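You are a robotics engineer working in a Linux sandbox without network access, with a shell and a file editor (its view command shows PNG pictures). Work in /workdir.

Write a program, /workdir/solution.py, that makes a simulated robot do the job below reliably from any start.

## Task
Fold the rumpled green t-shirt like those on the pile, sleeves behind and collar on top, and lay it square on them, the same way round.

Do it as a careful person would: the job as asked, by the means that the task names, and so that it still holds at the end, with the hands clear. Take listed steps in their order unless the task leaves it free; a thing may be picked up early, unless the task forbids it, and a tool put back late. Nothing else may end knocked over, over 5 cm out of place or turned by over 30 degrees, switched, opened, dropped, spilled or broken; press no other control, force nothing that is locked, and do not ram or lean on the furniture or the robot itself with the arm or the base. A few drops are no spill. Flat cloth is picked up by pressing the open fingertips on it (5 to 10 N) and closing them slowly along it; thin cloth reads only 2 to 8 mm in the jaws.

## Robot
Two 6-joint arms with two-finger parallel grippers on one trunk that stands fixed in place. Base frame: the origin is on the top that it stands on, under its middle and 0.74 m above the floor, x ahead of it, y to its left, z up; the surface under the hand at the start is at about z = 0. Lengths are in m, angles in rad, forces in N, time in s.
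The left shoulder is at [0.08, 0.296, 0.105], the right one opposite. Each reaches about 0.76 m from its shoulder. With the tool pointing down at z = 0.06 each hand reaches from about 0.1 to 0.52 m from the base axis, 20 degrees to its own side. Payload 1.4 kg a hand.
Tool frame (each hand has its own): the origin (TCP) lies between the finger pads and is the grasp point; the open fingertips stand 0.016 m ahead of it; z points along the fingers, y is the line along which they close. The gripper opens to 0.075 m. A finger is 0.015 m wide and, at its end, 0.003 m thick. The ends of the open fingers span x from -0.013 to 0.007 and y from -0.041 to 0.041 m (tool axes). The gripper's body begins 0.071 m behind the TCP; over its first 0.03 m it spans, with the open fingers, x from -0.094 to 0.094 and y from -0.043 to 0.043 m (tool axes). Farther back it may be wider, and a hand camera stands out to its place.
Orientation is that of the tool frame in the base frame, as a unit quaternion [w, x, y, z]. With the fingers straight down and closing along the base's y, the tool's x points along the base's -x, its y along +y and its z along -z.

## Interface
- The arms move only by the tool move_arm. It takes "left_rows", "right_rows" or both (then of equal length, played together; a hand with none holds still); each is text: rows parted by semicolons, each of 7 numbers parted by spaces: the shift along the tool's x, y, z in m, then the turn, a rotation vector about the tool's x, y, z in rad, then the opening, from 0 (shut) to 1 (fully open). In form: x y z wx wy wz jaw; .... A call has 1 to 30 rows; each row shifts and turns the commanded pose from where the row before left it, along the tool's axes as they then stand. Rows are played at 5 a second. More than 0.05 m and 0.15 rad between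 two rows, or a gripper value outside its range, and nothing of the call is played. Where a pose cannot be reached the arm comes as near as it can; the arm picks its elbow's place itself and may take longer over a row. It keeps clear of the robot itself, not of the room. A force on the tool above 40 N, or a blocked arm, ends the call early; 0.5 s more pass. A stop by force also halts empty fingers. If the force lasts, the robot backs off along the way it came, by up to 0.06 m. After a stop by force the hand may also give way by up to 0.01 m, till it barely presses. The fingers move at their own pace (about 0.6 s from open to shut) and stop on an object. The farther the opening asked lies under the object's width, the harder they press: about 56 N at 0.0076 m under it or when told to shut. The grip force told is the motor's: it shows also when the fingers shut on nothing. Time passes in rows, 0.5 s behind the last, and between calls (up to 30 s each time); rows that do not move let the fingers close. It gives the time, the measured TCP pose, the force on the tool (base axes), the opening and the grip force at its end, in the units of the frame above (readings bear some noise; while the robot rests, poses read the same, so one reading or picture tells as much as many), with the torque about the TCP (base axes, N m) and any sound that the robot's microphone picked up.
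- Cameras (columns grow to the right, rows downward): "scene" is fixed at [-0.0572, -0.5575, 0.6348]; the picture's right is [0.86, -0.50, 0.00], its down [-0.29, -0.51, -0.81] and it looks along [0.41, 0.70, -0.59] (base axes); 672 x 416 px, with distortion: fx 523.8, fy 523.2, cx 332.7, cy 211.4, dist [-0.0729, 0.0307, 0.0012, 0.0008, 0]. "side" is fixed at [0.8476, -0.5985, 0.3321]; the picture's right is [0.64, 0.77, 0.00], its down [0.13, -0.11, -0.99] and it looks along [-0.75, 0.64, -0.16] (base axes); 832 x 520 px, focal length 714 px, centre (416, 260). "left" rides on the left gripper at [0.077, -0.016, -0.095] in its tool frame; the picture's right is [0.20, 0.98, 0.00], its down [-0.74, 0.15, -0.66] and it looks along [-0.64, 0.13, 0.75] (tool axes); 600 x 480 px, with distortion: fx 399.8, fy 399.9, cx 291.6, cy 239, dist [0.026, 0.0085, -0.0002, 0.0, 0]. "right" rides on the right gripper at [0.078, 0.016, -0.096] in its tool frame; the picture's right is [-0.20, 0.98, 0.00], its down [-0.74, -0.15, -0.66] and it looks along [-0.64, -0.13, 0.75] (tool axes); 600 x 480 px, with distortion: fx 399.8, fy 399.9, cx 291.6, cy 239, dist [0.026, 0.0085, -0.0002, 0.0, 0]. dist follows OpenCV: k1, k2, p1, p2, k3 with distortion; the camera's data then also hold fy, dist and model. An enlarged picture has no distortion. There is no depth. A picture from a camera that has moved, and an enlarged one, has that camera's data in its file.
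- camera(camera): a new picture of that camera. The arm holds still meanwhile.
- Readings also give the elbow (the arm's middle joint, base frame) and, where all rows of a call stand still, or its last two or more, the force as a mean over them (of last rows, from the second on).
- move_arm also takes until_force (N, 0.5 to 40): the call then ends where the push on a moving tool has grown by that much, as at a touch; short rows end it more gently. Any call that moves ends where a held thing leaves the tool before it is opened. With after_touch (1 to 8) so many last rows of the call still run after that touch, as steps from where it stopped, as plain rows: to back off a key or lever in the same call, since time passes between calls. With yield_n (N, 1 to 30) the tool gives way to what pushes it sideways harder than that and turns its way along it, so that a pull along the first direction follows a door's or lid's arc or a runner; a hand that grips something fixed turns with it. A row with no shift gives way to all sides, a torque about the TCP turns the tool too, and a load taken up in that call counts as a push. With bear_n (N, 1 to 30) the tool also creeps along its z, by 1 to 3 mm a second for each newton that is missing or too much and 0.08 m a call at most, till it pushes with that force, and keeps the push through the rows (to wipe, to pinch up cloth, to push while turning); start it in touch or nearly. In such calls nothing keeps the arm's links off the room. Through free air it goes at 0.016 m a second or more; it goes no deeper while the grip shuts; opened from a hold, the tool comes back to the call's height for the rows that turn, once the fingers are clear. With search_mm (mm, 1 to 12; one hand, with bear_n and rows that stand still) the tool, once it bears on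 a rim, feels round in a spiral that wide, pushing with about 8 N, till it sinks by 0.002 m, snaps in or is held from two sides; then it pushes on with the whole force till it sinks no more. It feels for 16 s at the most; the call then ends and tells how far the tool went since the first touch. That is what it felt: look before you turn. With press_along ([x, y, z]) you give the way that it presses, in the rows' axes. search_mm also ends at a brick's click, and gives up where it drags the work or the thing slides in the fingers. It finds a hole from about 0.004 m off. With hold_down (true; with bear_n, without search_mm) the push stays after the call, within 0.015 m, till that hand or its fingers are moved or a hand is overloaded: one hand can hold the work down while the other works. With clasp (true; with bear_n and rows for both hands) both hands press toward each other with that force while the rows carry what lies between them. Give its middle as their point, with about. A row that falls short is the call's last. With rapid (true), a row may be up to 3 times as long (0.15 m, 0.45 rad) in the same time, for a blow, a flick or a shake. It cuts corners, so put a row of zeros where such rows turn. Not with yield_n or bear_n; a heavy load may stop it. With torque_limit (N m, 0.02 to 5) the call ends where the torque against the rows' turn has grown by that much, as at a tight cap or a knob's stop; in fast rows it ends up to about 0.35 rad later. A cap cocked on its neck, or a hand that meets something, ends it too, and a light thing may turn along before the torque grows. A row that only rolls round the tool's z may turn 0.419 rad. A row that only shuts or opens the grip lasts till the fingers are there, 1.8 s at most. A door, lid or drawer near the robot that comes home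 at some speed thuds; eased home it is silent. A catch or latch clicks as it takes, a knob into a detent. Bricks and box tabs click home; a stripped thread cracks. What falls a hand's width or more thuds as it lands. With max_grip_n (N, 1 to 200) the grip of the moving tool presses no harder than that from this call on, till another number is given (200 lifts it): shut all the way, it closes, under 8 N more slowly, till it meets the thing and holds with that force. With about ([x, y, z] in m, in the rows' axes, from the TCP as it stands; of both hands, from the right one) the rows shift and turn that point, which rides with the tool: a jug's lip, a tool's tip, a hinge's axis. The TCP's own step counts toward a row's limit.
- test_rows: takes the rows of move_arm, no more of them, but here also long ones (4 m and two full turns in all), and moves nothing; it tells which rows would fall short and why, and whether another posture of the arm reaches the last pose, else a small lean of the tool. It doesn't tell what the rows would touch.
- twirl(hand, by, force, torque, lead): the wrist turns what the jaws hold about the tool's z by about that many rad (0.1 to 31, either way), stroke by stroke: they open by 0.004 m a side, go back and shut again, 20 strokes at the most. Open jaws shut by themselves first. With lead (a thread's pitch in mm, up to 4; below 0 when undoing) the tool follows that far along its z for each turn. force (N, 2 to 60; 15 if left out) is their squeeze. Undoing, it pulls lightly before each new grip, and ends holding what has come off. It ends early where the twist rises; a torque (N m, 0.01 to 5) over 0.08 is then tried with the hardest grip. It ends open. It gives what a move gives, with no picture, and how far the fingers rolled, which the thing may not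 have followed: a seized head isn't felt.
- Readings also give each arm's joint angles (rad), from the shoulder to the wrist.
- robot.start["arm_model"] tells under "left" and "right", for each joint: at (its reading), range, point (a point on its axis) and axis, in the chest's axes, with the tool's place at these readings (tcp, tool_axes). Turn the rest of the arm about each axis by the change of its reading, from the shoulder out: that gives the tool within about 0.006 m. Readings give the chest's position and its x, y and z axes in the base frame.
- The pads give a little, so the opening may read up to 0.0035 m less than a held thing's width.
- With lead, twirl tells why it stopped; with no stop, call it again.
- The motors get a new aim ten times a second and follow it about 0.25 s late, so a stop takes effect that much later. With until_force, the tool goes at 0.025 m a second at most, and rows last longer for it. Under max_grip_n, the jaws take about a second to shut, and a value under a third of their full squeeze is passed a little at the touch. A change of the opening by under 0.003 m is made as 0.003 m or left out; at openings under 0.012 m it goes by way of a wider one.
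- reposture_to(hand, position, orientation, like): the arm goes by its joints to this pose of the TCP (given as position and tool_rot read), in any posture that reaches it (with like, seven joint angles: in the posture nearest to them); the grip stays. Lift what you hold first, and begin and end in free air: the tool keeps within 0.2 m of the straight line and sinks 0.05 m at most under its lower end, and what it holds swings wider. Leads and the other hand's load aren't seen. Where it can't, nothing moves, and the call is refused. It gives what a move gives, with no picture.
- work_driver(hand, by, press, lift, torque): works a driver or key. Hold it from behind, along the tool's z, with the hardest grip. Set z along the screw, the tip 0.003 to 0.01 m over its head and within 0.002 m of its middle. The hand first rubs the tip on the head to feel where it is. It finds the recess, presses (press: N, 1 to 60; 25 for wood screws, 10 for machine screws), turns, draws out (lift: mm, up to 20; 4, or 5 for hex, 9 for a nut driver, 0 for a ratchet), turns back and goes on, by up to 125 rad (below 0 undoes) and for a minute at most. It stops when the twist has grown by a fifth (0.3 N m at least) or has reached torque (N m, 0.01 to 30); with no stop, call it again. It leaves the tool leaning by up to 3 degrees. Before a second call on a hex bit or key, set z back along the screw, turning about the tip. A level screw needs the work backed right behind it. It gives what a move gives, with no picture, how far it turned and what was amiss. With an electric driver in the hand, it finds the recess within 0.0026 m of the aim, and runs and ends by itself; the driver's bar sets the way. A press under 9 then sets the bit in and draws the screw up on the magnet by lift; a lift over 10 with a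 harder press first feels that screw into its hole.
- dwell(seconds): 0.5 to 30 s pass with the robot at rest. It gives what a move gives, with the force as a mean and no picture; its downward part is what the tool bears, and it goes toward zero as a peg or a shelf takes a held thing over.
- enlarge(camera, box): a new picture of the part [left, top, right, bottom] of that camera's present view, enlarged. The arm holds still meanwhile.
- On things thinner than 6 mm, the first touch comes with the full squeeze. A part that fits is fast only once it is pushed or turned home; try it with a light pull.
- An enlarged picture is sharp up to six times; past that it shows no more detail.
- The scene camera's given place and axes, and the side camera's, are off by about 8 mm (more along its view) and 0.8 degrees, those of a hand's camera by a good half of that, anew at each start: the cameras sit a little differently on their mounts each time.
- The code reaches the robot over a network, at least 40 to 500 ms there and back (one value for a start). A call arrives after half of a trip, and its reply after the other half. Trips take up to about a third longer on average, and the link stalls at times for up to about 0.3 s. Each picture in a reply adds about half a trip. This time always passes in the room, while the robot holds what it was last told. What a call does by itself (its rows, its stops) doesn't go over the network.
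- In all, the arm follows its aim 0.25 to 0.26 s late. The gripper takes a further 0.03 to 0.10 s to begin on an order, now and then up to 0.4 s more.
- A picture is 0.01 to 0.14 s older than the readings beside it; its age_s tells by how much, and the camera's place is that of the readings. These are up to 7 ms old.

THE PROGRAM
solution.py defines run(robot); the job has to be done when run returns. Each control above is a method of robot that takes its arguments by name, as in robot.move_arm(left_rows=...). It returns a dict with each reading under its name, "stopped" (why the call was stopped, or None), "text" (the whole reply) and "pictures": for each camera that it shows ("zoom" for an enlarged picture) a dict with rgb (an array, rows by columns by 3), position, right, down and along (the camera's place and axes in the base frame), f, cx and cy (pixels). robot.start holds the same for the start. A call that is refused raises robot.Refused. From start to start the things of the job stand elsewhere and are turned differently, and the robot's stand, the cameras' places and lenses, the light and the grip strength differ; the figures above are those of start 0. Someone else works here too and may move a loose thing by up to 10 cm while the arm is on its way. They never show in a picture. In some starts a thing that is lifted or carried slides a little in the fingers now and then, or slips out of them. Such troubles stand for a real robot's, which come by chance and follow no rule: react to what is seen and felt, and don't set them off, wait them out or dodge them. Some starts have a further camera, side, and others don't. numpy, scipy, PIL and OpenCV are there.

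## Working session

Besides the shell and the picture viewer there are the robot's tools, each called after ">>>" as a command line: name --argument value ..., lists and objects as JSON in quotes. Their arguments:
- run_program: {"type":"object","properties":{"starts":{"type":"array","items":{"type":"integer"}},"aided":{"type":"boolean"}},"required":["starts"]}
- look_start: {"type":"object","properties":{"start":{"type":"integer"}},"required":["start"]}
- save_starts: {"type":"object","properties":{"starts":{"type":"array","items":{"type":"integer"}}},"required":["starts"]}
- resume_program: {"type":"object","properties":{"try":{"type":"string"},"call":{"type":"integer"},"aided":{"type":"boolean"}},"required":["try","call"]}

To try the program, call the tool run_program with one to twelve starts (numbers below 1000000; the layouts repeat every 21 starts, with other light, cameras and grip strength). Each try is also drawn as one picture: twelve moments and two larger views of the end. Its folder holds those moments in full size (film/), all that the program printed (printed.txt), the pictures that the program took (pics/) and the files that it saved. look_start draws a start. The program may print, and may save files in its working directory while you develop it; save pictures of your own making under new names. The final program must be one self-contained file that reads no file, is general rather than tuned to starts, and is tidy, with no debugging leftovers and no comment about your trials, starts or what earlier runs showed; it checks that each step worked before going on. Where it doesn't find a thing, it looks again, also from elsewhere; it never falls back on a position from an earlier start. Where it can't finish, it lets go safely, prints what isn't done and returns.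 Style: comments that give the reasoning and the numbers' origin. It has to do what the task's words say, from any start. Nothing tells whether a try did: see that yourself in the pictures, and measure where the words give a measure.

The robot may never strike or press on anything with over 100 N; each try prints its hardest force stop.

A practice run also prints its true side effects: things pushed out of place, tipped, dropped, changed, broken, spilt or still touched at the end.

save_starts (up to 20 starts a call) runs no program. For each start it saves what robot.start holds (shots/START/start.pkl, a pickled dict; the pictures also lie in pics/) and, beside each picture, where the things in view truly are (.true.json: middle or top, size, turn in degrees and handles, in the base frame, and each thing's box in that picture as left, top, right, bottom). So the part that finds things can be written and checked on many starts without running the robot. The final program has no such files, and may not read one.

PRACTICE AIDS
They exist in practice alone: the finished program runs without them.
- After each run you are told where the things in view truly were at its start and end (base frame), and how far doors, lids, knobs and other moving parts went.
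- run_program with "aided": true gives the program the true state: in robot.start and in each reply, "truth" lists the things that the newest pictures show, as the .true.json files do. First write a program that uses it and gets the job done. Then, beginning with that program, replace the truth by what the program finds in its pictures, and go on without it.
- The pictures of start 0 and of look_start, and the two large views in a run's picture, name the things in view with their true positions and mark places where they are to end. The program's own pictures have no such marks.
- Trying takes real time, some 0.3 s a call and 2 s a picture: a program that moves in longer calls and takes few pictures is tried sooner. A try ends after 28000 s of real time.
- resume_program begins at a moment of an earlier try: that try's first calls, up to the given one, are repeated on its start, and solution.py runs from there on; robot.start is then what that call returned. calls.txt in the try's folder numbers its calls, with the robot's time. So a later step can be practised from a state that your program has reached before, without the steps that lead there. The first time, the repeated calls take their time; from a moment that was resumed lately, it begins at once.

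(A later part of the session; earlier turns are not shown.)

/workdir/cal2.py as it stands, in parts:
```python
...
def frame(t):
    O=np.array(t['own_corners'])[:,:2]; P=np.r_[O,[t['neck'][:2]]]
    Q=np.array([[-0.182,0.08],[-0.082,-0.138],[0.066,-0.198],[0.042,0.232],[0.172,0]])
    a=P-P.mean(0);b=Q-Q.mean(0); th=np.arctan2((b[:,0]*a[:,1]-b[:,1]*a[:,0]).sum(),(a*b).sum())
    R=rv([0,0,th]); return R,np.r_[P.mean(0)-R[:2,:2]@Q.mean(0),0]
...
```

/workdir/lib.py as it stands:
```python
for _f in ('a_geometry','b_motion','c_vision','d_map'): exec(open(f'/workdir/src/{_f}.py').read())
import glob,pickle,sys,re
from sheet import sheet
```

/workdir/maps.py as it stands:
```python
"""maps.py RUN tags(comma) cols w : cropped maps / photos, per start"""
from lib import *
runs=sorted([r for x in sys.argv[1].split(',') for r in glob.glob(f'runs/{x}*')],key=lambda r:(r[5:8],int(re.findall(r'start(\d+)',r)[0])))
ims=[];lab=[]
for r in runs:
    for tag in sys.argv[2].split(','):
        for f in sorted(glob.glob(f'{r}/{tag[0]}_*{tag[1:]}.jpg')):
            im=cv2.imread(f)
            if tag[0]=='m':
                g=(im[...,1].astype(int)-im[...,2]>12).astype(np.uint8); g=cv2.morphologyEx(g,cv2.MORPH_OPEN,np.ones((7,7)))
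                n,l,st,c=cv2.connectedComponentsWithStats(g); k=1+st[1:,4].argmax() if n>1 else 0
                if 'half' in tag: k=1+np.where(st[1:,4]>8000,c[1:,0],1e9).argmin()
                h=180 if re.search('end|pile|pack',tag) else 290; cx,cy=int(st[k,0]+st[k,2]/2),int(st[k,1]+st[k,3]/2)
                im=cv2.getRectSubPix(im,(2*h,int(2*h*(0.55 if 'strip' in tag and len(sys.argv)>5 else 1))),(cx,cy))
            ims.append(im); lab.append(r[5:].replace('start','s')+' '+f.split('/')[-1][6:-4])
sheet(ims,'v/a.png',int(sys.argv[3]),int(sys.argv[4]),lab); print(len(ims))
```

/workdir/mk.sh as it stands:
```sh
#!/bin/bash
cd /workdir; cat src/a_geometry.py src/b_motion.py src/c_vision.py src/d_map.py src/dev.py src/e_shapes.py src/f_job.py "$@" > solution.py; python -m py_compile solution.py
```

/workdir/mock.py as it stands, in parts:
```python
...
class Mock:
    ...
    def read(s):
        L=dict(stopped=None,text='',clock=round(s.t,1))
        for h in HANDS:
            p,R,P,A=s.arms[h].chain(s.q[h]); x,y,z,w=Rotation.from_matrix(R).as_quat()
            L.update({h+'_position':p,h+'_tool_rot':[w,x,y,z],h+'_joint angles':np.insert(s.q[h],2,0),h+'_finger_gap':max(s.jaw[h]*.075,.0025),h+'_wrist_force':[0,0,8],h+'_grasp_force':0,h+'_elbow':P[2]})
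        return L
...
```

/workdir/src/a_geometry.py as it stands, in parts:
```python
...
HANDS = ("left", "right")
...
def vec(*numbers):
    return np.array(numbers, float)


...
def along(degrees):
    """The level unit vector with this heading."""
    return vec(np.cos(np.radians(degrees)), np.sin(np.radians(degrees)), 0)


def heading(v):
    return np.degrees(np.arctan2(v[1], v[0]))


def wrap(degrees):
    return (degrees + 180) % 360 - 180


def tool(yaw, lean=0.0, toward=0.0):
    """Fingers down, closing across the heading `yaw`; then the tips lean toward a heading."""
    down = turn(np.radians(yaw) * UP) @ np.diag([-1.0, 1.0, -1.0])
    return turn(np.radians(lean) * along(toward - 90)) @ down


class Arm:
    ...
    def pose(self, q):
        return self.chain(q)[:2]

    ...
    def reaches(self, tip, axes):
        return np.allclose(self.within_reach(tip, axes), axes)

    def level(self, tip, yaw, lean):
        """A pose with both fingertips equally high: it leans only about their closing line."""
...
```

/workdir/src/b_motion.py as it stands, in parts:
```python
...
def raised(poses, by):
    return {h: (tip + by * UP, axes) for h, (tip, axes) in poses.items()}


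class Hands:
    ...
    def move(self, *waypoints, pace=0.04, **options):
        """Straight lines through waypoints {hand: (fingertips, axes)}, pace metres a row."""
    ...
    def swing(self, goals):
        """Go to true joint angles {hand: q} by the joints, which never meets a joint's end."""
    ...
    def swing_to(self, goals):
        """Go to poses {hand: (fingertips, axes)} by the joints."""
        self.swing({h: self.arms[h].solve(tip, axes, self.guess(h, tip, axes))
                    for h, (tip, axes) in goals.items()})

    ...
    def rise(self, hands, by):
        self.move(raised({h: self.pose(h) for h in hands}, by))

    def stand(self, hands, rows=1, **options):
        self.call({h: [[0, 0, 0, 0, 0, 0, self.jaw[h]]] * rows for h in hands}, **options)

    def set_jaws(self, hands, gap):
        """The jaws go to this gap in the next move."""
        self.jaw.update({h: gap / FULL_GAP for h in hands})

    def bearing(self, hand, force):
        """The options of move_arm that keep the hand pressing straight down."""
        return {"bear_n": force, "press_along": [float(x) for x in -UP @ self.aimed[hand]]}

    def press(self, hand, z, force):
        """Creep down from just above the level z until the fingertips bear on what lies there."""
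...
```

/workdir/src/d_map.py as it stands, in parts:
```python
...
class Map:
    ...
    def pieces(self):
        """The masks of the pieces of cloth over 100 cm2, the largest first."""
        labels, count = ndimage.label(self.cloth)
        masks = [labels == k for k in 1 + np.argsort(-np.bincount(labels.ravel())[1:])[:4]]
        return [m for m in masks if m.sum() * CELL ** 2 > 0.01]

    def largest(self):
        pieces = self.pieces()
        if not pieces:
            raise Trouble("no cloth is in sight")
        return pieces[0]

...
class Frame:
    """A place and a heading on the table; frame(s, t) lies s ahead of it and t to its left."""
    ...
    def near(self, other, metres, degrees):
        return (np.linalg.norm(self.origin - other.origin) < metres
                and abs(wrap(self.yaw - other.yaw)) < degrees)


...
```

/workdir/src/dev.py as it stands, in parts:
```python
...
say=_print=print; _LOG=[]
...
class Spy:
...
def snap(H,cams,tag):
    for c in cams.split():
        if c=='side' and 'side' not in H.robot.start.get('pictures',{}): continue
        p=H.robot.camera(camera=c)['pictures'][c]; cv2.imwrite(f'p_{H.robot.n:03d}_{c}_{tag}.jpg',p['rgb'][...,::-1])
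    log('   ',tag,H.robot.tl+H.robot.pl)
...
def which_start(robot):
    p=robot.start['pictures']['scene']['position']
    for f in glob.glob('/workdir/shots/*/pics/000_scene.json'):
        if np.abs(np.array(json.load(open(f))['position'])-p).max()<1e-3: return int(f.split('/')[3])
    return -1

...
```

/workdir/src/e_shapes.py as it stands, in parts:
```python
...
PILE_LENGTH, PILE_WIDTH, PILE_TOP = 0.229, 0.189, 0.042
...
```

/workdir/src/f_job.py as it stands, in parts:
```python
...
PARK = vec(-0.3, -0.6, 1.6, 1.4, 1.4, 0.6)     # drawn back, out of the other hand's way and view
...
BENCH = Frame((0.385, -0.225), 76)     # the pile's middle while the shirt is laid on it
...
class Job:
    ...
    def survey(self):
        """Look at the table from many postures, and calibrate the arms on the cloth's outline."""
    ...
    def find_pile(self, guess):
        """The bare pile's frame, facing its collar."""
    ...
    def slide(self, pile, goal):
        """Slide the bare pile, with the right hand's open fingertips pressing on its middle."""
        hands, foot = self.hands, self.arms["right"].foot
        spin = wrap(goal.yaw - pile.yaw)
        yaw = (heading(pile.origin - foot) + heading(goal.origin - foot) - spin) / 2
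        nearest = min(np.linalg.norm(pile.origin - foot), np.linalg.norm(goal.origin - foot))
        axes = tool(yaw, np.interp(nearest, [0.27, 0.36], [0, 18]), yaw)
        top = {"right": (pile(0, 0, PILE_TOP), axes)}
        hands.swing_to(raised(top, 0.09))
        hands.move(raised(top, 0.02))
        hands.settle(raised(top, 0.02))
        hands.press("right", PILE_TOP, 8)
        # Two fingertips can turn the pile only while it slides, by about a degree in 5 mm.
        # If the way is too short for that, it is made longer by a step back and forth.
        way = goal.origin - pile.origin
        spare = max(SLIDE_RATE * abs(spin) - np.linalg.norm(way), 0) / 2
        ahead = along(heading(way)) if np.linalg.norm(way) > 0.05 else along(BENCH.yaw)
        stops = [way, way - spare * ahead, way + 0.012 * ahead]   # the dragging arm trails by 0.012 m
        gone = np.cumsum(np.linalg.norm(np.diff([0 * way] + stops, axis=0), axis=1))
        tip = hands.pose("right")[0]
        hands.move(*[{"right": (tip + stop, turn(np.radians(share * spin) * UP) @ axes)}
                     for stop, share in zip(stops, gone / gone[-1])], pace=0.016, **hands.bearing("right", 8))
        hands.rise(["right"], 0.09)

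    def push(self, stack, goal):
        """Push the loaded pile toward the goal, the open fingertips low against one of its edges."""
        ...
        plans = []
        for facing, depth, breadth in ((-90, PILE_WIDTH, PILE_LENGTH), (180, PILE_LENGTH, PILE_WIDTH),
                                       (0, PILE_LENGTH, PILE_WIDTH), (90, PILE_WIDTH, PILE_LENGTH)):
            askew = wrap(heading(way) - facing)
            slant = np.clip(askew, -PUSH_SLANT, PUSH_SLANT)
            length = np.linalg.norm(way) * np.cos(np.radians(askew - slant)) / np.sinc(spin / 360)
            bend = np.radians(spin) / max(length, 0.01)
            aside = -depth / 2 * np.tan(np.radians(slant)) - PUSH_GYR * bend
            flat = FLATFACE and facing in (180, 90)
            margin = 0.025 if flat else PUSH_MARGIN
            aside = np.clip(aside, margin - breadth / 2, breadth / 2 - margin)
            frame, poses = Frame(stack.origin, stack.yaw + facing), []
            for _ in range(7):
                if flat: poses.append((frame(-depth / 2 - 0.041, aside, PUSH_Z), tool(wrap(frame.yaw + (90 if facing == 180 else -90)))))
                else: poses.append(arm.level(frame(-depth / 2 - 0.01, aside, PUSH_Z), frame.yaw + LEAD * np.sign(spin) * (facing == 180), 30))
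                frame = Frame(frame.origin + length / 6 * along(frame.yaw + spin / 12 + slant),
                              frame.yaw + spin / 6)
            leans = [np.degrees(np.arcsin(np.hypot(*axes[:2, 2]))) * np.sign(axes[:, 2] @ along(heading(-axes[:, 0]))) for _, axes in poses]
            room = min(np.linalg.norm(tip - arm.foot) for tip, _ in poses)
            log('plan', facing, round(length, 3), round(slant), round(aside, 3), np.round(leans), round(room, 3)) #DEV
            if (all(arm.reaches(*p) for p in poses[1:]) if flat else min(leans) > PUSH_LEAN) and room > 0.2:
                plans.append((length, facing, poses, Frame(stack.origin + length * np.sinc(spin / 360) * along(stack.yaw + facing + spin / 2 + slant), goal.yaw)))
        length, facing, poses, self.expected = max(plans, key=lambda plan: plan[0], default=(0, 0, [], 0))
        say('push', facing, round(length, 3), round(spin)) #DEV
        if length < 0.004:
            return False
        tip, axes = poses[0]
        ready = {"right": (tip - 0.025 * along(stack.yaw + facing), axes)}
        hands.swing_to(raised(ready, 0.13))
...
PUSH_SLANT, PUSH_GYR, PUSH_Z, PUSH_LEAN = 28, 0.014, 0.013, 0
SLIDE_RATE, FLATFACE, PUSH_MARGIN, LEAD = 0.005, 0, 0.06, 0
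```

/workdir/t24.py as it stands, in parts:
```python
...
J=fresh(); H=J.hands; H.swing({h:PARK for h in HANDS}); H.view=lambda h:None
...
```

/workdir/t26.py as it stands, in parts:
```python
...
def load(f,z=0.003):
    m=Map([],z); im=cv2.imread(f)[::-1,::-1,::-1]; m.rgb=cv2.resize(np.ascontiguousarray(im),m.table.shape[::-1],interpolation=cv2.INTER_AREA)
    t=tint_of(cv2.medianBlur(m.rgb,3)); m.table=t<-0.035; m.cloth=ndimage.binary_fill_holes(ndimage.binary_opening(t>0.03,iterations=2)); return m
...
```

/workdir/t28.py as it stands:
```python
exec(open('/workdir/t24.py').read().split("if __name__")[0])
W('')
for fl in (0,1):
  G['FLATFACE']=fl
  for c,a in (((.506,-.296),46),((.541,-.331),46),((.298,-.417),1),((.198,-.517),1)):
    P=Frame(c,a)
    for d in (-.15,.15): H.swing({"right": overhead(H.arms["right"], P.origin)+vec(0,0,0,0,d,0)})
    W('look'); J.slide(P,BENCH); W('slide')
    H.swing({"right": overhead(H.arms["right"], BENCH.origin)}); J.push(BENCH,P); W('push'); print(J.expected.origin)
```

View /workdir/v/a.png

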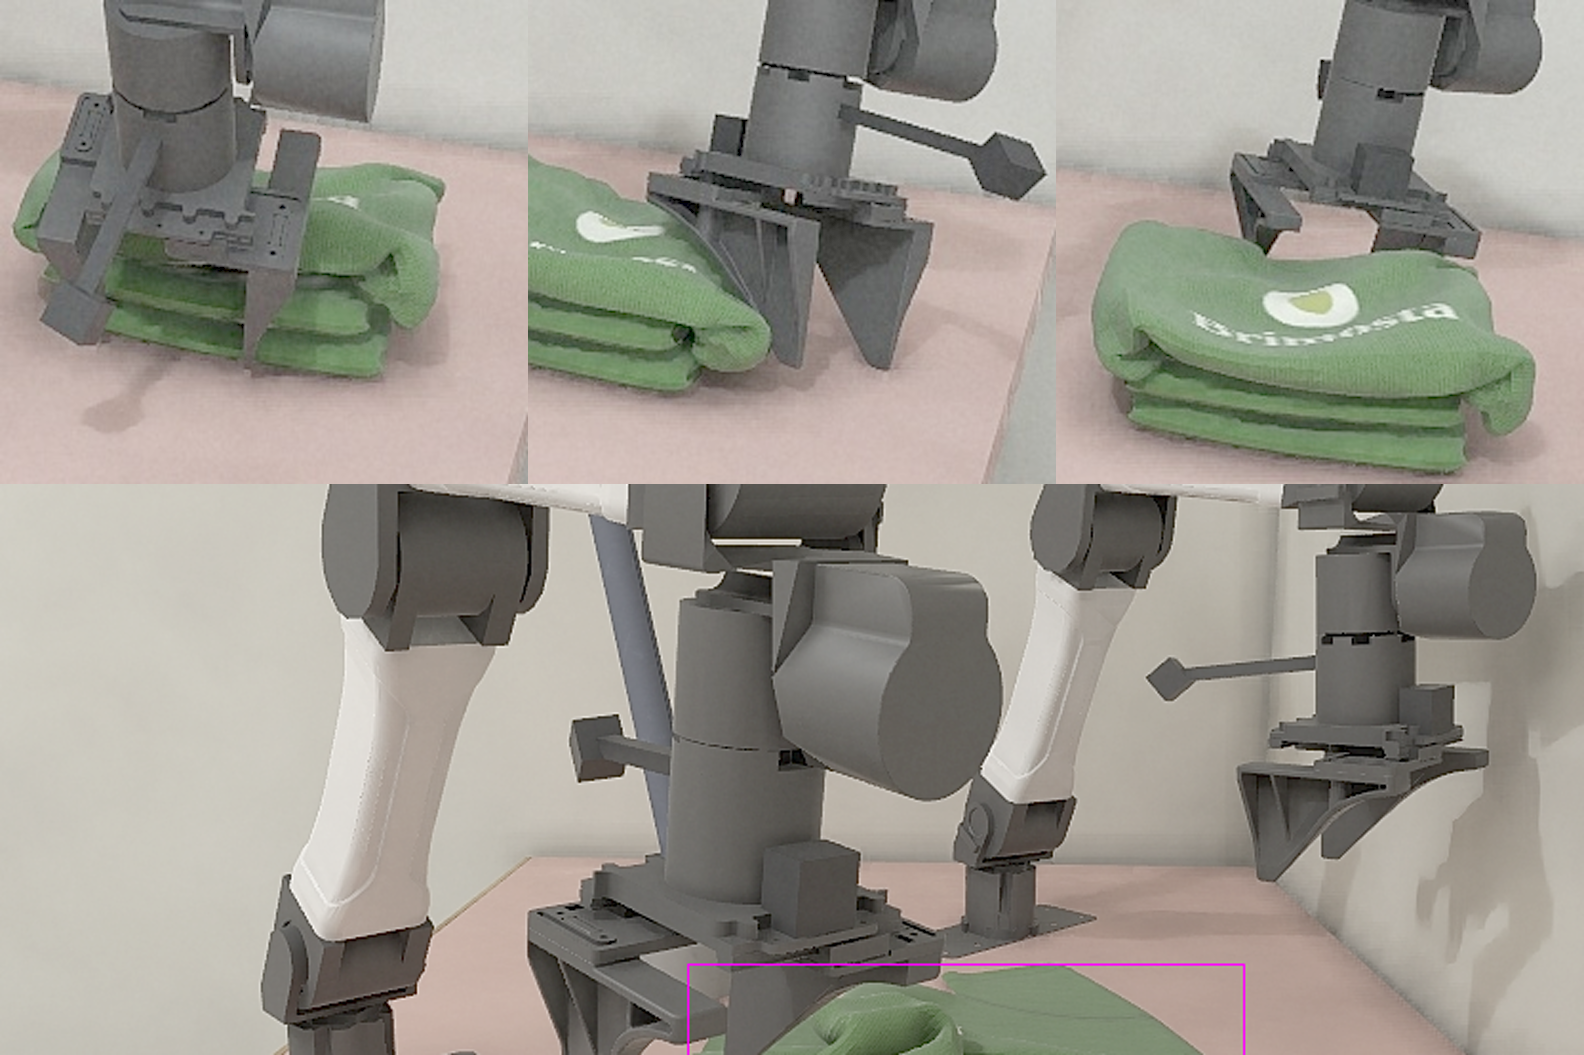

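```bash
cd /workdir && python - <<'E'
s=open('src/f_job.py').read()
s=s.replace('''        yaw = (heading(pile.origin - foot) + heading(goal.origin - foot) - spin) / 2
''','''        way = goal.origin - pile.origin
        out = heading(pile.origin + goal.origin - 2 * foot)
        course = heading(way) if np.linalg.norm(way) > 0.05 else out
        # Side by side across the course, both fingertips bear alike.
        yaw = out + ACROSS * wrap(2 * (course - out)) / 2 - spin / 2
''').replace('''        way = goal.origin - pile.origin
        spare =''','''        spare =''').replace("ahead = along(heading(way)) if np.linalg.norm(way) > 0.05 else along(BENCH.yaw)","ahead = along(course)")
s=s.replace('''hands.press("right", PILE_TOP, 8)''','''hands.press("right", PILE_TOP, SLIDE_N)''').replace('''**hands.bearing("right", 8))
        hands.rise''','''**hands.bearing("right", SLIDE_N))
        say("   hand turned", round(wrap(heading(hands.pose("right")[1][:, 1]) - heading(axes[:, 1]))), 'of', round(spin), 'tilt', round(np.degrees(hands.pose("right")[1][2, 1]), 1)) #DEV
        hands.rise''')
s=s.replace("flat = FLATFACE and facing in (180, 90)","flat = FLATFACE")
s=s.replace("if flat: poses.append((frame(-depth / 2 - 0.041, aside, PUSH_Z), tool(wrap(frame.yaw + (90 if facing == 180 else -90)))))",
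"if flat: poses.append(arm.level(frame(-depth / 2 - 0.041, aside, PUSH_Z), frame.yaw + side, 0))")
s=s.replace("            frame, poses = Frame(stack.origin, stack.yaw + facing), []\n","            frame, poses = Frame(stack.origin, stack.yaw + facing), []\n            side = 90 * np.sign(wrap(heading(stack.origin + goal.origin - 2 * arm.foot) - frame.yaw - spin / 2))\n")
s=s.replace("if (all(arm.reaches(*p) for p in poses[1:]) if flat else","if (max(np.abs(leans)) < 35 if flat else")
s+="ACROSS, SLIDE_N = 1, 8\n"
open('src/f_job.py','w').write(s)
E
cat > src/z_pile.py <<'E'
def run(robot):
    robot = Spy(robot); J = Job(robot); H = robot.H = J.hands; k = which_start(robot)
    V = json.load(open('/workdir/variants.json')); vs = V.get(str(k), [{}])
    def rel():
        b = robot.both
        if len(b) < 2: return b
        d = complex(b[0][0] - b[1][0], b[0][1] - b[1][1]) * np.exp(-1j * np.radians(b[1][2])); return f"true {b[1]} lower {d.real:.0f},{d.imag:.0f},{b[0][2] - b[1][2]}"
    def show(t, p): say(t, (p.origin[:2]*1e3).round(), round(p.yaw), rel())
    try:
        scene = J.survey(); guess = scene.points[scene.pieces()[1]].mean(0)
        P = scene.points[scene.largest()]; c = P[(P @ along(-70)) > np.percentile(P @ along(-70), 85)].mean(0)
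        g = {'left': H.arms['left'].level(c, -70, 15)}; H.swing_to(raised(g, .1)); H.set_jaws(['left'], .05); H.move(raised(g, .03)); H.press('left', .01, 8)
        H.set_jaws(['left'], 0); H.stand(['left']); H.rise(['left'], .04); H.move(raised(g, .15), {'left': (vec(.27, .13, .15), tool(-40))}, {'left': (vec(.27, .16, .04), tool(-40))}); H.set_jaws(['left'], .075); H.stand(['left']); H.rise(['left'], .15)
        pile = home = J.find_pile(guess); show('home', home)
        for v in vs:
            say(v); globals().update(FLATFACE=1, PUSH_MARGIN=.06, LEAD=0, PUSH_Z=.008, PUSH_GYR=.014, PUSH_LEAN=0, ACROSS=1, SLIDE_N=8, SLIDE_RATE=.005); globals().update(v)
            for _ in range(2):
                J.slide(pile, BENCH); pile = J.find_pile(BENCH.origin); show(' slid', pile)
                if pile.near(BENCH, 0.016, 6): break
            for _ in range(2):
                if pile.near(home, 0.008, 4) or not J.push(pile, home): break
                pile = J.find_pile(J.expected.origin); show(' pushed', pile)
    except Exception as e:
        import traceback; say('TROUBLE', traceback.format_exc()[-300:]); snap(H, 'scene', 'trouble')
    H.swing({h: PARK for h in HANDS})
E
cat > variants.json <<'E'
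{"3":[{},{"PUSH_GYR":0.01,"SLIDE_N":12}],
"10":[{"PUSH_GYR":0.018,"SLIDE_N":12},{"SLIDE_N":5}],
"16":[{"PUSH_GYR":0.01,"SLIDE_RATE":0},{"ACROSS":0,"SLIDE_N":14}],
"2":[{},{"PUSH_GYR":0.018,"SLIDE_N":12}],
"9":[{"PUSH_GYR":0.01,"SLIDE_N":12},{}],
"0":[{},{"FLATFACE":0,"SLIDE_N":12}],
"4":[{"FLATFACE":0},{"PUSH_GYR":0.01}]}
E
./mk.sh src/z_pile.py; python t28.py | tail -28 | cut -c1-220 | grep -v "^look"
```

```text
61 {'r': [504, -293, 78]} ['w0 0.001 rw2']
62 {'r': [504, -293, 20]} ['w0 0.001 rw2']
63 {'r': [504, -293, 20]} ['w0 0.001 rw2']
64 {'r': [371, -218, 20]} ['w0 0.015 rw2']
slide {'jump': '-0.219 r', 'arms': '0.395 body/cam', 'w45': '0.111 lbody', 's45': '0.115 lelbow', 'w0': '0.001 rw2', 'table': '0.034 rfinger', 'mast': '0.189 lelbow', 'self': '0.106 l'}
push {'jump': '-0.119 r', 'arms': '0.255 body/w2', 'w45': '0.111 lbody', 's45': '0.115 lelbow', 'w0': '0.039 rw2', 'table': '0.044 rfinger', 'mast': '0.182 rbody', 'self': '0.053 r'}
[ 0.506 -0.296  0.   ]
73 {'r': [535, -328, 146]} ['w0 0.012 rbody']
74 {'r': [537, -328, 77]} ['w0 -0.014 rw2']
75 {'r': [537, -328, 19]} ['w0 -0.014 rw2']
76 {'r': [537, -328, 19]} ['w0 -0.014 rw2']
77 {'r': [372, -217, 20]} ['w0 -0.002 rw2']
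slide {'jump': '-0.222 r', 'arms': '0.388 body/cam', 'w45': '0.111 lbody', 's45': '0.115 lelbow', 'w0': '-0.014 rw2', 'table': '0.033 rfinger', 'mast': '0.189 lelbow', 'self': '0.106 l'}
82 {'r': [476, -203, 29]} ['w0 0.007 rw2']
push {'jump': '-0.119 r', 'arms': '0.261 body/w2', 'w45': '0.111 lbody', 's45': '0.115 lelbow', 'w0': '0.007 rw2', 'table': '0.044 rfinger', 'mast': '0.182 rbody', 'self': '0.051 r'}
[ 0.541 -0.331  0.   ]
slide {'jump': '-0.232 r', 'arms': '0.384 cam/elbow', 'w45': '0.111 lbody', 's45': '0.115 lelbow', 'w0': '0.111 rw2', 'table': '0.035 rfinger', 'mast': '0.154 relbow', 'self': '0.049 r'}
95 {'r': [466, -415, 29]} ['w0 -0.017 rw2']
push {'jump': '-0.144 r', 'arms': '0.284 body/cam', 'w45': '0.111 lbody', 's45': '0.115 lelbow', 'w0': '-0.017 rw2', 'table': '0.044 rfinger', 'mast': '0.189 lelbow', 'self': '0.068 r'}
[ 0.298 -0.417  0.   ]
slide {'jump': '-0.239 r', 'arms': '0.351 cam/elbow', 'w45': '0.111 lbody', 's45': '0.115 lelbow', 'w0': '0.122 rw2', 'table': '0.035 rfinger', 'mast': '0.136 relbow', 'self': '0.041 r'}
109 {'r': [420, -440, 29]} ['w0 0.000 rw2']
push {'jump': '-0.141 r', 'arms': '0.278 body/cam', 'w45': '0.111 lbody', 's45': '0.115 lelbow', 'w0': '0.000 rw2', 'table': '0.044 rfinger', 'mast': '0.189 lelbow', 'self': '0.069 r'}
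[ 0.198 -0.517  0.   ]
```

```bash
cd /workdir && python - <<'E'
import json
V=json.load(open('variants.json')); V['9']=[{"FLATFACE":0,"PUSH_Z":0.004,"SLIDE_N":12},{"FLATFACE":0,"PUSH_Z":0.004,"PUSH_GYR":0.02}]; json.dump(V,open('variants.json','w'))
E
```

```text
(no output)
```

>>> run_program --starts '[3,10,16,2,9,0,4]' --aided true

```text
start 3: the program ran to its end; ended at 329 s after 170 calls; force stops 0; side effects: tee pile was pushed out of place; picture: runs/034_start3/film.png
truly, at the start (base frame, m): green t-shirt middle [0.274, -0.023, 0.009], its own corners (two of the hem, then the upper outer ends) [[0.162, 0.141, 0.002], [0.131, -0.097, 0.002], [0.224, -0.226, 0.002], [0.432, 0.151, 0.003]], the middle of its top edge [0.42, -0.115, 0.002], 64% lying open; folded green t-shirt middle [0.298, -0.417, 0.031], turned -89.0 degrees; folded green t-shirt middle [0.309, -0.424, 0.01], turned -91.0 degrees
truly, at the end (base frame, m): green t-shirt middle [0.265, 0.059, 0.018], its own corners (two of the hem, then the upper outer ends) [[0.162, 0.143, 0.002], [0.14, -0.096, 0.011], [0.3, 0.122, 0.007], [0.444, 0.111, 0.002]], the middle of its top edge [0.331, 0.157, 0.002], 36% lying open; folded green t-shirt middle [0.251, -0.354, 0.031], turned -89.0 degrees; folded green t-shirt middle [0.265, -0.348, 0.01], turned -89.0 degrees
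home [ 286. -425.] 2 true [298, -417, 1] lower 11,-7,-2
{}
   hand turned 72 of 74 tilt 0.2
 slid [ 378. -262.] 37 true [387, -254, 37] lower 6,-10,-3
   hand turned 37 of 39 tilt -0.0
 slid [ 377. -233.] 67 true [382, -226, 67] lower 6,-5,-3
push 180 0.223 -65
 pushed [ 291. -327.] 6 true [303, -321, 4] lower 13,-4,-1
push -90 0.098 -3
 pushed [ 282. -429.] 0 true [294, -421, -2] lower 13,3,1
{'PUSH_GYR': 0.01, 'SLIDE_N': 12}
   hand turned 74 of 76 tilt 0.2
 slid [ 377. -260.] 34 true [385, -254, 32] lower 10,1,1
   hand turned 40 of 42 tilt -0.0
 slid [ 373. -235.] 60 true [380, -229, 59] lower 9,7,0
push 180 0.217 -58
 pushed [ 256. -352.] -1 true [270, -347, -3] lower 11,2,0
push 180 0.008 3
 pushed [ 237. -359.] 3 true [251, -354, 1] lower 14,6,0

start 10: the program ran to its end; ended at 301 s after 167 calls; force stops 0; side effects: tee pile was pushed out of place; picture: runs/034_start10/film.png
truly, at the start (base frame, m): green t-shirt middle [0.291, 0.029, 0.009], its own corners (two of the hem, then the upper outer ends) [[0.136, 0.155, 0.002], [0.176, -0.082, 0.002], [0.302, -0.179, 0.002], [0.392, 0.242, 0.003]], the middle of its top edge [0.457, -0.016, 0.002], 64% lying open; folded green t-shirt middle [0.298, -0.417, 0.031], turned -89.0 degrees; folded green t-shirt middle [0.309, -0.424, 0.01], turned -91.0 degrees
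truly, at the end (base frame, m): green t-shirt middle [0.267, 0.089, 0.017], its own corners (two of the hem, then the upper outer ends) [[0.136, 0.156, 0.002], [0.179, -0.082, 0.003], [0.283, 0.098, 0.055], [0.403, 0.227, 0.003]], the middle of its top edge [0.352, 0.139, 0.031], 37% lying open; folded green t-shirt middle [0.241, -0.328, 0.031], turned -90.0 degrees; folded green t-shirt middle [0.257, -0.325, 0.01], turned -88.0 degrees
home [ 300. -421.] 1 true [298, -417, 1] lower 11,-7,-2
{'PUSH_GYR': 0.018, 'SLIDE_N': 12}
   hand turned 72 of 75 tilt 0.4
 slid [ 377. -266.] 30 true [370, -260, 30] lower 6,-15,-3
   hand turned 44 of 46 tilt -0.1
 slid [ 373. -238.] 63 true [362, -232, 63] lower 5,-9,-3
push 180 0.205 -61
 pushed [ 311. -298.] 17 true [308, -292, 17] lower 12,-9,-2
push -90 0.125 -16
 pushed [ 285. -414.] -13 true [282, -410, -15] lower 17,-3,4
{'SLIDE_N': 5}
   hand turned 88 of 89 tilt 0.4
 slid [ 375. -267.] 25 true [368, -264, 23] lower 14,-1,3
   hand turned 50 of 51 tilt -0.1
 slid [ 387. -234.] 55 true [378, -231, 54] lower 12,5,3
push 180 0.212 -54
 pushed [ 266. -324.] -5 true [264, -323, -7] lower 14,-2,2
push 180 0.012 7
 pushed [ 243. -330.] 0 true [241, -328, 0] lower 16,3,2

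start 16: the program ran to its end; ended at 297 s after 153 calls; force stops 0; side effects: none; picture: runs/034_start16/film.png
truly, at the start (base frame, m): green t-shirt middle [0.282, 0.003, 0.009], its own corners (two of the hem, then the upper outer ends) [[0.173, 0.17, 0.002], [0.138, -0.067, 0.002], [0.227, -0.199, 0.002], [0.444, 0.174, 0.003]], the middle of its top edge [0.425, -0.092, 0.002], 64% lying open; folded green t-shirt middle [0.298, -0.417, 0.031], turned -89.0 degrees; folded green t-shirt middle [0.309, -0.424, 0.01], turned -91.0 degrees
truly, at the end (base frame, m): green t-shirt middle [0.262, 0.078, 0.019], its own corners (two of the hem, then the upper outer ends) [[0.174, 0.171, 0.002], [0.141, -0.067, 0.009], [0.291, 0.112, 0.024], [0.452, 0.139, 0.003]], the middle of its top edge [0.31, 0.179, 0.002], 36% lying open; folded green t-shirt middle [0.292, -0.421, 0.031], turned -90.0 degrees; folded green t-shirt middle [0.301, -0.417, 0.01], turned -90.0 degrees
home [ 308. -424.] 1 true [298, -417, 1] lower 11,-7,-2
{'PUSH_GYR': 0.01, 'SLIDE_RATE': 0}
   hand turned 73 of 75 tilt 0.5
 slid [ 380. -263.] 37 true [367, -256, 38] lower 6,-10,-3
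   hand turned 38 of 39 tilt -1.9
 slid [ 383. -242.] 44 true [369, -236, 45] lower 6,-8,-3
push 180 0.193 -43
 pushed [ 250. -343.] -3 true [241, -340, -1] lower 10,-10,-2
push 180 -0.015 4
{'ACROSS': 0, 'SLIDE_N': 14}
   hand turned 79 of 79 tilt 0.3
 slid [ 368. -237.] 38 true [355, -232, 38] lower 7,-9,-2
   hand turned 36 of 38 tilt 0.3
 slid [ 372. -235.] 62 true [357, -229, 62] lower 7,-4,-2
push 180 0.205 -61
 pushed [ 279. -322.] 0 true [269, -318, 0] lower 11,-8,-2
push -90 0.106 1
 pushed [ 301. -428.] 1 true [292, -421, 0] lower 9,4,0

start 2: the program ran to its end; ended at 295 s after 167 calls; force stops 0; side effects: tee pile was pushed out of place; tee pile was pushed out of place; tee pile is still touched; picture: runs/034_start2/film.png
truly, at the start (base frame, m): green t-shirt middle [0.291, -0.058, 0.009], its own corners (two of the hem, then the upper outer ends) [[0.174, 0.104, 0.002], [0.151, -0.135, 0.002], [0.247, -0.262, 0.002], [0.444, 0.121, 0.003]], the middle of its top edge [0.44, -0.145, 0.002], 63% lying open; folded green t-shirt middle [0.248, -0.467, 0.031], turned -89.0 degrees; folded green t-shirt middle [0.259, -0.474, 0.01], turned -91.0 degrees
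truly, at the end (base frame, m): green t-shirt middle [0.257, 0.057, 0.015], its own corners (two of the hem, then the upper outer ends) [[0.167, 0.114, 0.002], [0.179, -0.131, 0.008], [0.279, 0.134, 0.028], [0.449, 0.1, 0.003]], the middle of its top edge [0.33, 0.181, 0.002], 40% lying open; folded green t-shirt middle [0.199, -0.376, 0.046], turned -97.0 degrees; folded green t-shirt middle [0.231, -0.368, 0.01], turned -95.0 degrees
home [ 245. -475.] 1 true [248, -467, 1] lower 11,-7,-2
{}
   hand turned 72 of 75 tilt 0.5
 slid [ 374. -257.] 38 true [371, -249, 38] lower 7,-9,-3
   hand turned 37 of 38 tilt 0.1
 slid [ 373. -235.] 64 true [367, -226, 64] lower 6,-5,-2
push 180 0.286 -63
 pushed [ 254. -388.] -16 true [256, -382, -16] lower 10,-9,-2
push 180 0.039 17
 pushed [ 211. -397.] -2 true [212, -390, -2] lower 18,-9,-5
{'PUSH_GYR': 0.018, 'SLIDE_N': 12}
   hand turned 76 of 78 tilt 0.6
 slid [ 372. -250.] 36 true [366, -246, 37] lower 15,-7,-5
   hand turned 37 of 40 tilt 0.2
 slid [ 370. -237.] 58 true [364, -232, 59] lower 13,-3,-5
push 180 0.279 -57
 pushed [ 256. -342.] -4 true [256, -336, -4] lower 16,-12,-5
push 180 0.07 6
 pushed [ 209. -383.] -9 true [199, -376, -7] lower 31,12,2

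start 9: the program ran to its end; ended at 283 s after 145 calls; force stops 0; side effects: tee pile was pushed out of place; tee pile is still touched; picture: runs/034_start9/film.png
truly, at the start (base frame, m): green t-shirt middle [0.221, -0.092, 0.009], its own corners (two of the hem, then the upper outer ends) [[0.087, 0.056, 0.002], [0.09, -0.184, 0.002], [0.199, -0.3, 0.002], [0.354, 0.102, 0.003]], the middle of its top edge [0.378, -0.162, 0.002], 64% lying open; folded green t-shirt middle [0.198, -0.517, 0.031], turned -89.0 degrees; folded green t-shirt middle [0.209, -0.524, 0.01], turned -91.0 degrees
truly, at the end (base frame, m): green t-shirt middle [0.224, 0.047, 0.016], its own corners (two of the hem, then the upper outer ends) [[0.075, 0.067, 0.002], [0.189, -0.139, 0.002], [0.26, 0.127, 0.007], [0.369, 0.109, 0.001]], the middle of its top edge [0.325, 0.15, 0.002], 40% lying open; folded green t-shirt middle [0.163, -0.451, 0.029], turned -115.0 degrees; folded green t-shirt middle [0.182, -0.452, 0.01], turned -111.0 degrees
home [ 207. -520.] 2 true [198, -517, 1] lower 11,-7,-2
{'FLATFACE': 0, 'PUSH_Z': 0.004, 'SLIDE_N': 12}
   hand turned 72 of 74 tilt 0.4
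 slid [ 379. -252.] 45 true [369, -251, 45] lower 6,-8,-3
   hand turned 28 of 31 tilt 0.1
 slid [ 376. -233.] 55 true [365, -230, 55] lower 5,-6,-3
push 180 0.345 -53
 pushed [ 147. -457.] -19 true [127, -446, -25] lower 18,2,2
push 90 -0.015 21
{'FLATFACE': 0, 'PUSH_Z': 0.004, 'PUSH_GYR': 0.02}
   hand turned 93 of 95 tilt 0.5
 slid [ 372. -266.] 42 true [360, -266, 40] lower 15,-1,3
   hand turned 32 of 34 tilt 0.2
 slid [ 372. -233.] 60 true [359, -234, 58] lower 15,2,2
push 180 0.345 -58
 pushed [ 184. -460.] -18 true [163, -451, -25] lower 18,7,4
push 180 -0.002 20

start 0: the program ran to its end; ended at 255 s after 149 calls; force stops 0; side effects: none; picture: runs/034_start0/film.png
truly, at the start (base frame, m): green t-shirt middle [0.252, 0.024, 0.009], its own corners (two of the hem, then the upper outer ends) [[0.054, 0.009, 0.002], [0.245, -0.136, 0.002], [0.403, -0.12, 0.002], [0.18, 0.248, 0.003]], the middle of its top edge [0.404, 0.105, 0.002], 64% lying open; folded green t-shirt middle [0.506, -0.296, 0.031], turned -44.0 degrees; folded green t-shirt middle [0.519, -0.294, 0.01], turned -46.0 degrees
truly, at the end (base frame, m): green t-shirt middle [0.235, 0.076, 0.014], its own corners (two of the hem, then the upper outer ends) [[0.069, -0.033, 0.002], [0.299, -0.09, 0.002], [0.292, 0.124, 0.015], [0.181, 0.244, 0.002]], the middle of its top edge [0.362, 0.147, 0.006], 43% lying open; folded green t-shirt middle [0.532, -0.311, 0.031], turned -46.0 degrees; folded green t-shirt middle [0.536, -0.301, 0.01], turned -50.0 degrees
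home [ 488. -328.] 43 true [506, -296, 46] lower 10,-8,-2
{}
   hand turned 32 of 33 tilt 1.8
 slid [ 406. -245.] 35 true [419, -220, 38] lower 11,-15,-2
   hand turned 39 of 41 tilt -0.0
 slid [ 380. -234.] 67 true [390, -209, 70] lower 10,-10,-3
push -90 0.145 -24
 pushed [ 469. -338.] 26 true [485, -308, 28] lower 16,-0,1
push 0 0.021 17
 pushed [ 482. -327.] 42 true [499, -297, 46] lower 6,-6,-9
{'FLATFACE': 0, 'SLIDE_N': 12}
   hand turned 33 of 34 tilt 2.1
 slid [ 411. -245.] 45 true [424, -220, 49] lower 7,-5,-9
   hand turned 29 of 31 tilt -0.2
 slid [ 393. -230.] 64 true [404, -205, 69] lower 9,2,-10
push -90 0.138 -21
 pushed [ 508. -344.] 40 true [528, -314, 43] lower 14,5,-3
push 0 0.008 3
 pushed [ 512. -341.] 41 true [532, -311, 44] lower 10,4,-4

start 4: the program ran to its end; ended at 262 s after 157 calls; force stops 0; side effects: none; picture: runs/034_start4/film.png
truly, at the start (base frame, m): green t-shirt middle [0.243, 0.03, 0.009], its own corners (two of the hem, then the upper outer ends) [[0.047, 0.069, 0.002], [0.193, -0.122, 0.002], [0.349, -0.15, 0.002], [0.233, 0.265, 0.003]], the middle of its top edge [0.41, 0.068, 0.002], 63% lying open; folded green t-shirt middle [0.541, -0.331, 0.031], turned -44.0 degrees; folded green t-shirt middle [0.554, -0.329, 0.01], turned -46.0 degrees
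truly, at the end (base frame, m): green t-shirt middle [0.22, 0.084, 0.013], its own corners (two of the hem, then the upper outer ends) [[0.047, 0.069, 0.002], [0.208, -0.11, 0.003], [0.298, 0.128, 0.011], [0.247, 0.259, 0.002]], the middle of its top edge [0.348, 0.152, 0.005], 41% lying open; folded green t-shirt middle [0.541, -0.331, 0.031], turned -46.0 degrees; folded green t-shirt middle [0.543, -0.328, 0.01], turned -48.0 degrees
home [ 553. -346.] 46 true [541, -331, 46] lower 10,-8,-2
{'FLATFACE': 0}
   hand turned 30 of 30 tilt 1.3
 slid [ 412. -249.] 31 true [397, -237, 32] lower 11,-12,-2
   hand turned 44 of 45 tilt -0.0
 slid [ 382. -233.] 70 true [365, -220, 71] lower 9,-12,-3
push -90 0.207 -24
 pushed [ 592. -394.] 38 true [583, -379, 37] lower 15,5,3
push 0 0.032 7
 pushed [ 603. -372.] 42 true [593, -357, 42] lower 4,0,-1
{'PUSH_GYR': 0.01}
   hand turned 34 of 34 tilt 1.5
 slid [ 412. -246.] 34 true [399, -233, 34] lower 4,-4,-1
   hand turned 41 of 42 tilt -0.1
 slid [ 379. -232.] 63 true [364, -220, 63] lower 6,4,0
push -90 0.208 -17
 pushed [ 551. -350.] 40 true [540, -334, 41] lower 5,1,0
push 0 0.004 5
 pushed [ 552. -346.] 44 true [541, -331, 44] lower 4,1,-2
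```

```bash
cd /workdir && grep -A14 -m1 "^plan" runs/034_start4/log.txt | cut -c1-150; grep -n "^plan -90" runs/034_start0/log.txt; grep -A14 "^plan -90 0.138" runs/034_start0/log.txt | cut -c1-150
```

```text
plan -90 0.207 -1 0.031 [30. 30. 30. 30. 30. 30. 30.] 0.269
plan 180 0.101 28 -0.002 [9. 8. 8. 8. 8. 8. 8.] 0.404
plan 0 0.093 -28 0.034 [30. 30. 30. 30. 30. 30. 30.] 0.25
plan 90 -0.18 28 0.055 [  7.   3.  -3.  -9. -15. -19. -19.] 0.402
[78] 2s t=137.7 n=14   | r [ 268 -160  137] F[1 2 1] g75.1/0
[79] 1s t=139.2 n=4   | r [ 273 -157   11] F[0 2 2] g75.1/0
[80] 1s t=140.0 n=1   | r [ 272 -158   10] F[0 2 4] g74.7/0
[81] 5s t=144.6 n=20   | r [ 418 -223    8] F[-14   4   9] g74.7/0
[82] 2s t=146.0 n=4   | r [ 497 -251    9] F[-17   5   2] g74.7/0
[83] 2s t=147.4 n=4   | r [ 533 -261    8] F[-4  3 12] g74.7/0
    push c [[235, 263, 3], [47, 69, 2], [208, -110, 3], [390, 128, 13]] own [[47, 69, 2], [208, -110, 3], [298, 128, 11], [247, 259, 2]] neck [348, 15
[86] 2s t=149.6 n=6   | r [ 552 -264  112] F[6 2 1] g75.1/0
[87] 2s t=153.0 n=13   | l [254 301 296] F[0 1 1] g75.1/0 | r [ 550 -338  265] F[-4  3 -5] g75.1/0
[89] 1s t=154.6 n=3   | l [254 302 296] F[0 0 0] g75.1/0 | r [ 542 -383  240] F[-2  2 -2] g75.1/0
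[91] 1s t=156.4 n=3   | l [254 301 296] F[ 0  0 -2] g75.1/0 | r [ 561 -375  257] F[ 5 -2  3] g75.1/0
60:plan -90 0.145 -6 0.051 [0. 0. 0. 0. 0. 0. 0.] 0.272
75:plan -90 0.013 28 -0.09 [0. 0. 0. 0. 0. 0. 0.] 0.263
115:plan -90 0.138 -9 0.053 [30. 30. 30. 30. 30. 30. 30.] 0.308
131:plan -90 -0.02 -28 -0.027 [30. 30. 30. 30. 30. 30. 30.] 0.354
plan -90 0.138 -9 0.053 [30. 30. 30. 30. 30. 30. 30.] 0.308
plan 180 0.083 28 0.002 [3. 3. 3. 4. 4. 5. 5.] 0.419
plan 0 0.044 -28 0.034 [30. 30. 30. 30. 30. 30. 30.] 0.249
plan 90 -0.11 28 0.055 [  7.   5.   2.  -1.  -4.  -8. -11.] 0.404
[124] 4s t=216.8 n=13   | r [ 298 -127  142] F[0 0 2] g75.1/0
[125] 1s t=218.3 n=4   | r [ 300 -122    8] F[0 0 5] g75.1/0
[126] 0s t=219.2 n=1   | r [ 300 -124    9] F[-1  5  8] g74.8/0
[127] 3s t=222.8 n=14   | r [ 426 -203    4] F[-10   1   0] g74.8/0
[128] 2s t=223.8 n=2   | r [ 476 -228    6] F[1 0 0] g75.1/0
[129] 1s t=224.7 n=1   | r [ 468 -221    6] F[5 1 2] g75.1/0
    push c [[168, 243, 3], [69, -33, 2], [252, -118, 5], [384, 149, 5]] own [[69, -33, 2], [299, -90, 2], [292, 124, 15], [181, 244, 2]] neck [362, 14
[132] 1s t=226.7 n=4   | r [ 444 -201  132] F[-3 -2 -2] g75.1/0
[133] 2s t=230.1 n=13   | l [253 302 296] F[ 1 -1  0] g74.8/0 | r [ 486 -321  294] F[ 6 -2  4] g75.1/0
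[135] 1s t=231.6 n=3   | l [254 302 296] F[0 0 0] g74.8/0 | r [ 480 -366  267] F[ 0  1 -2] g75.1/0
pile [ 0.508 -0.344  0.   ] 40 0.21 0.177 1007
```

```bash
cd /workdir && python maps.py 034_start4,034_start0,034_start3 pscene_push,pside_push 4 400
```

```text
24
```

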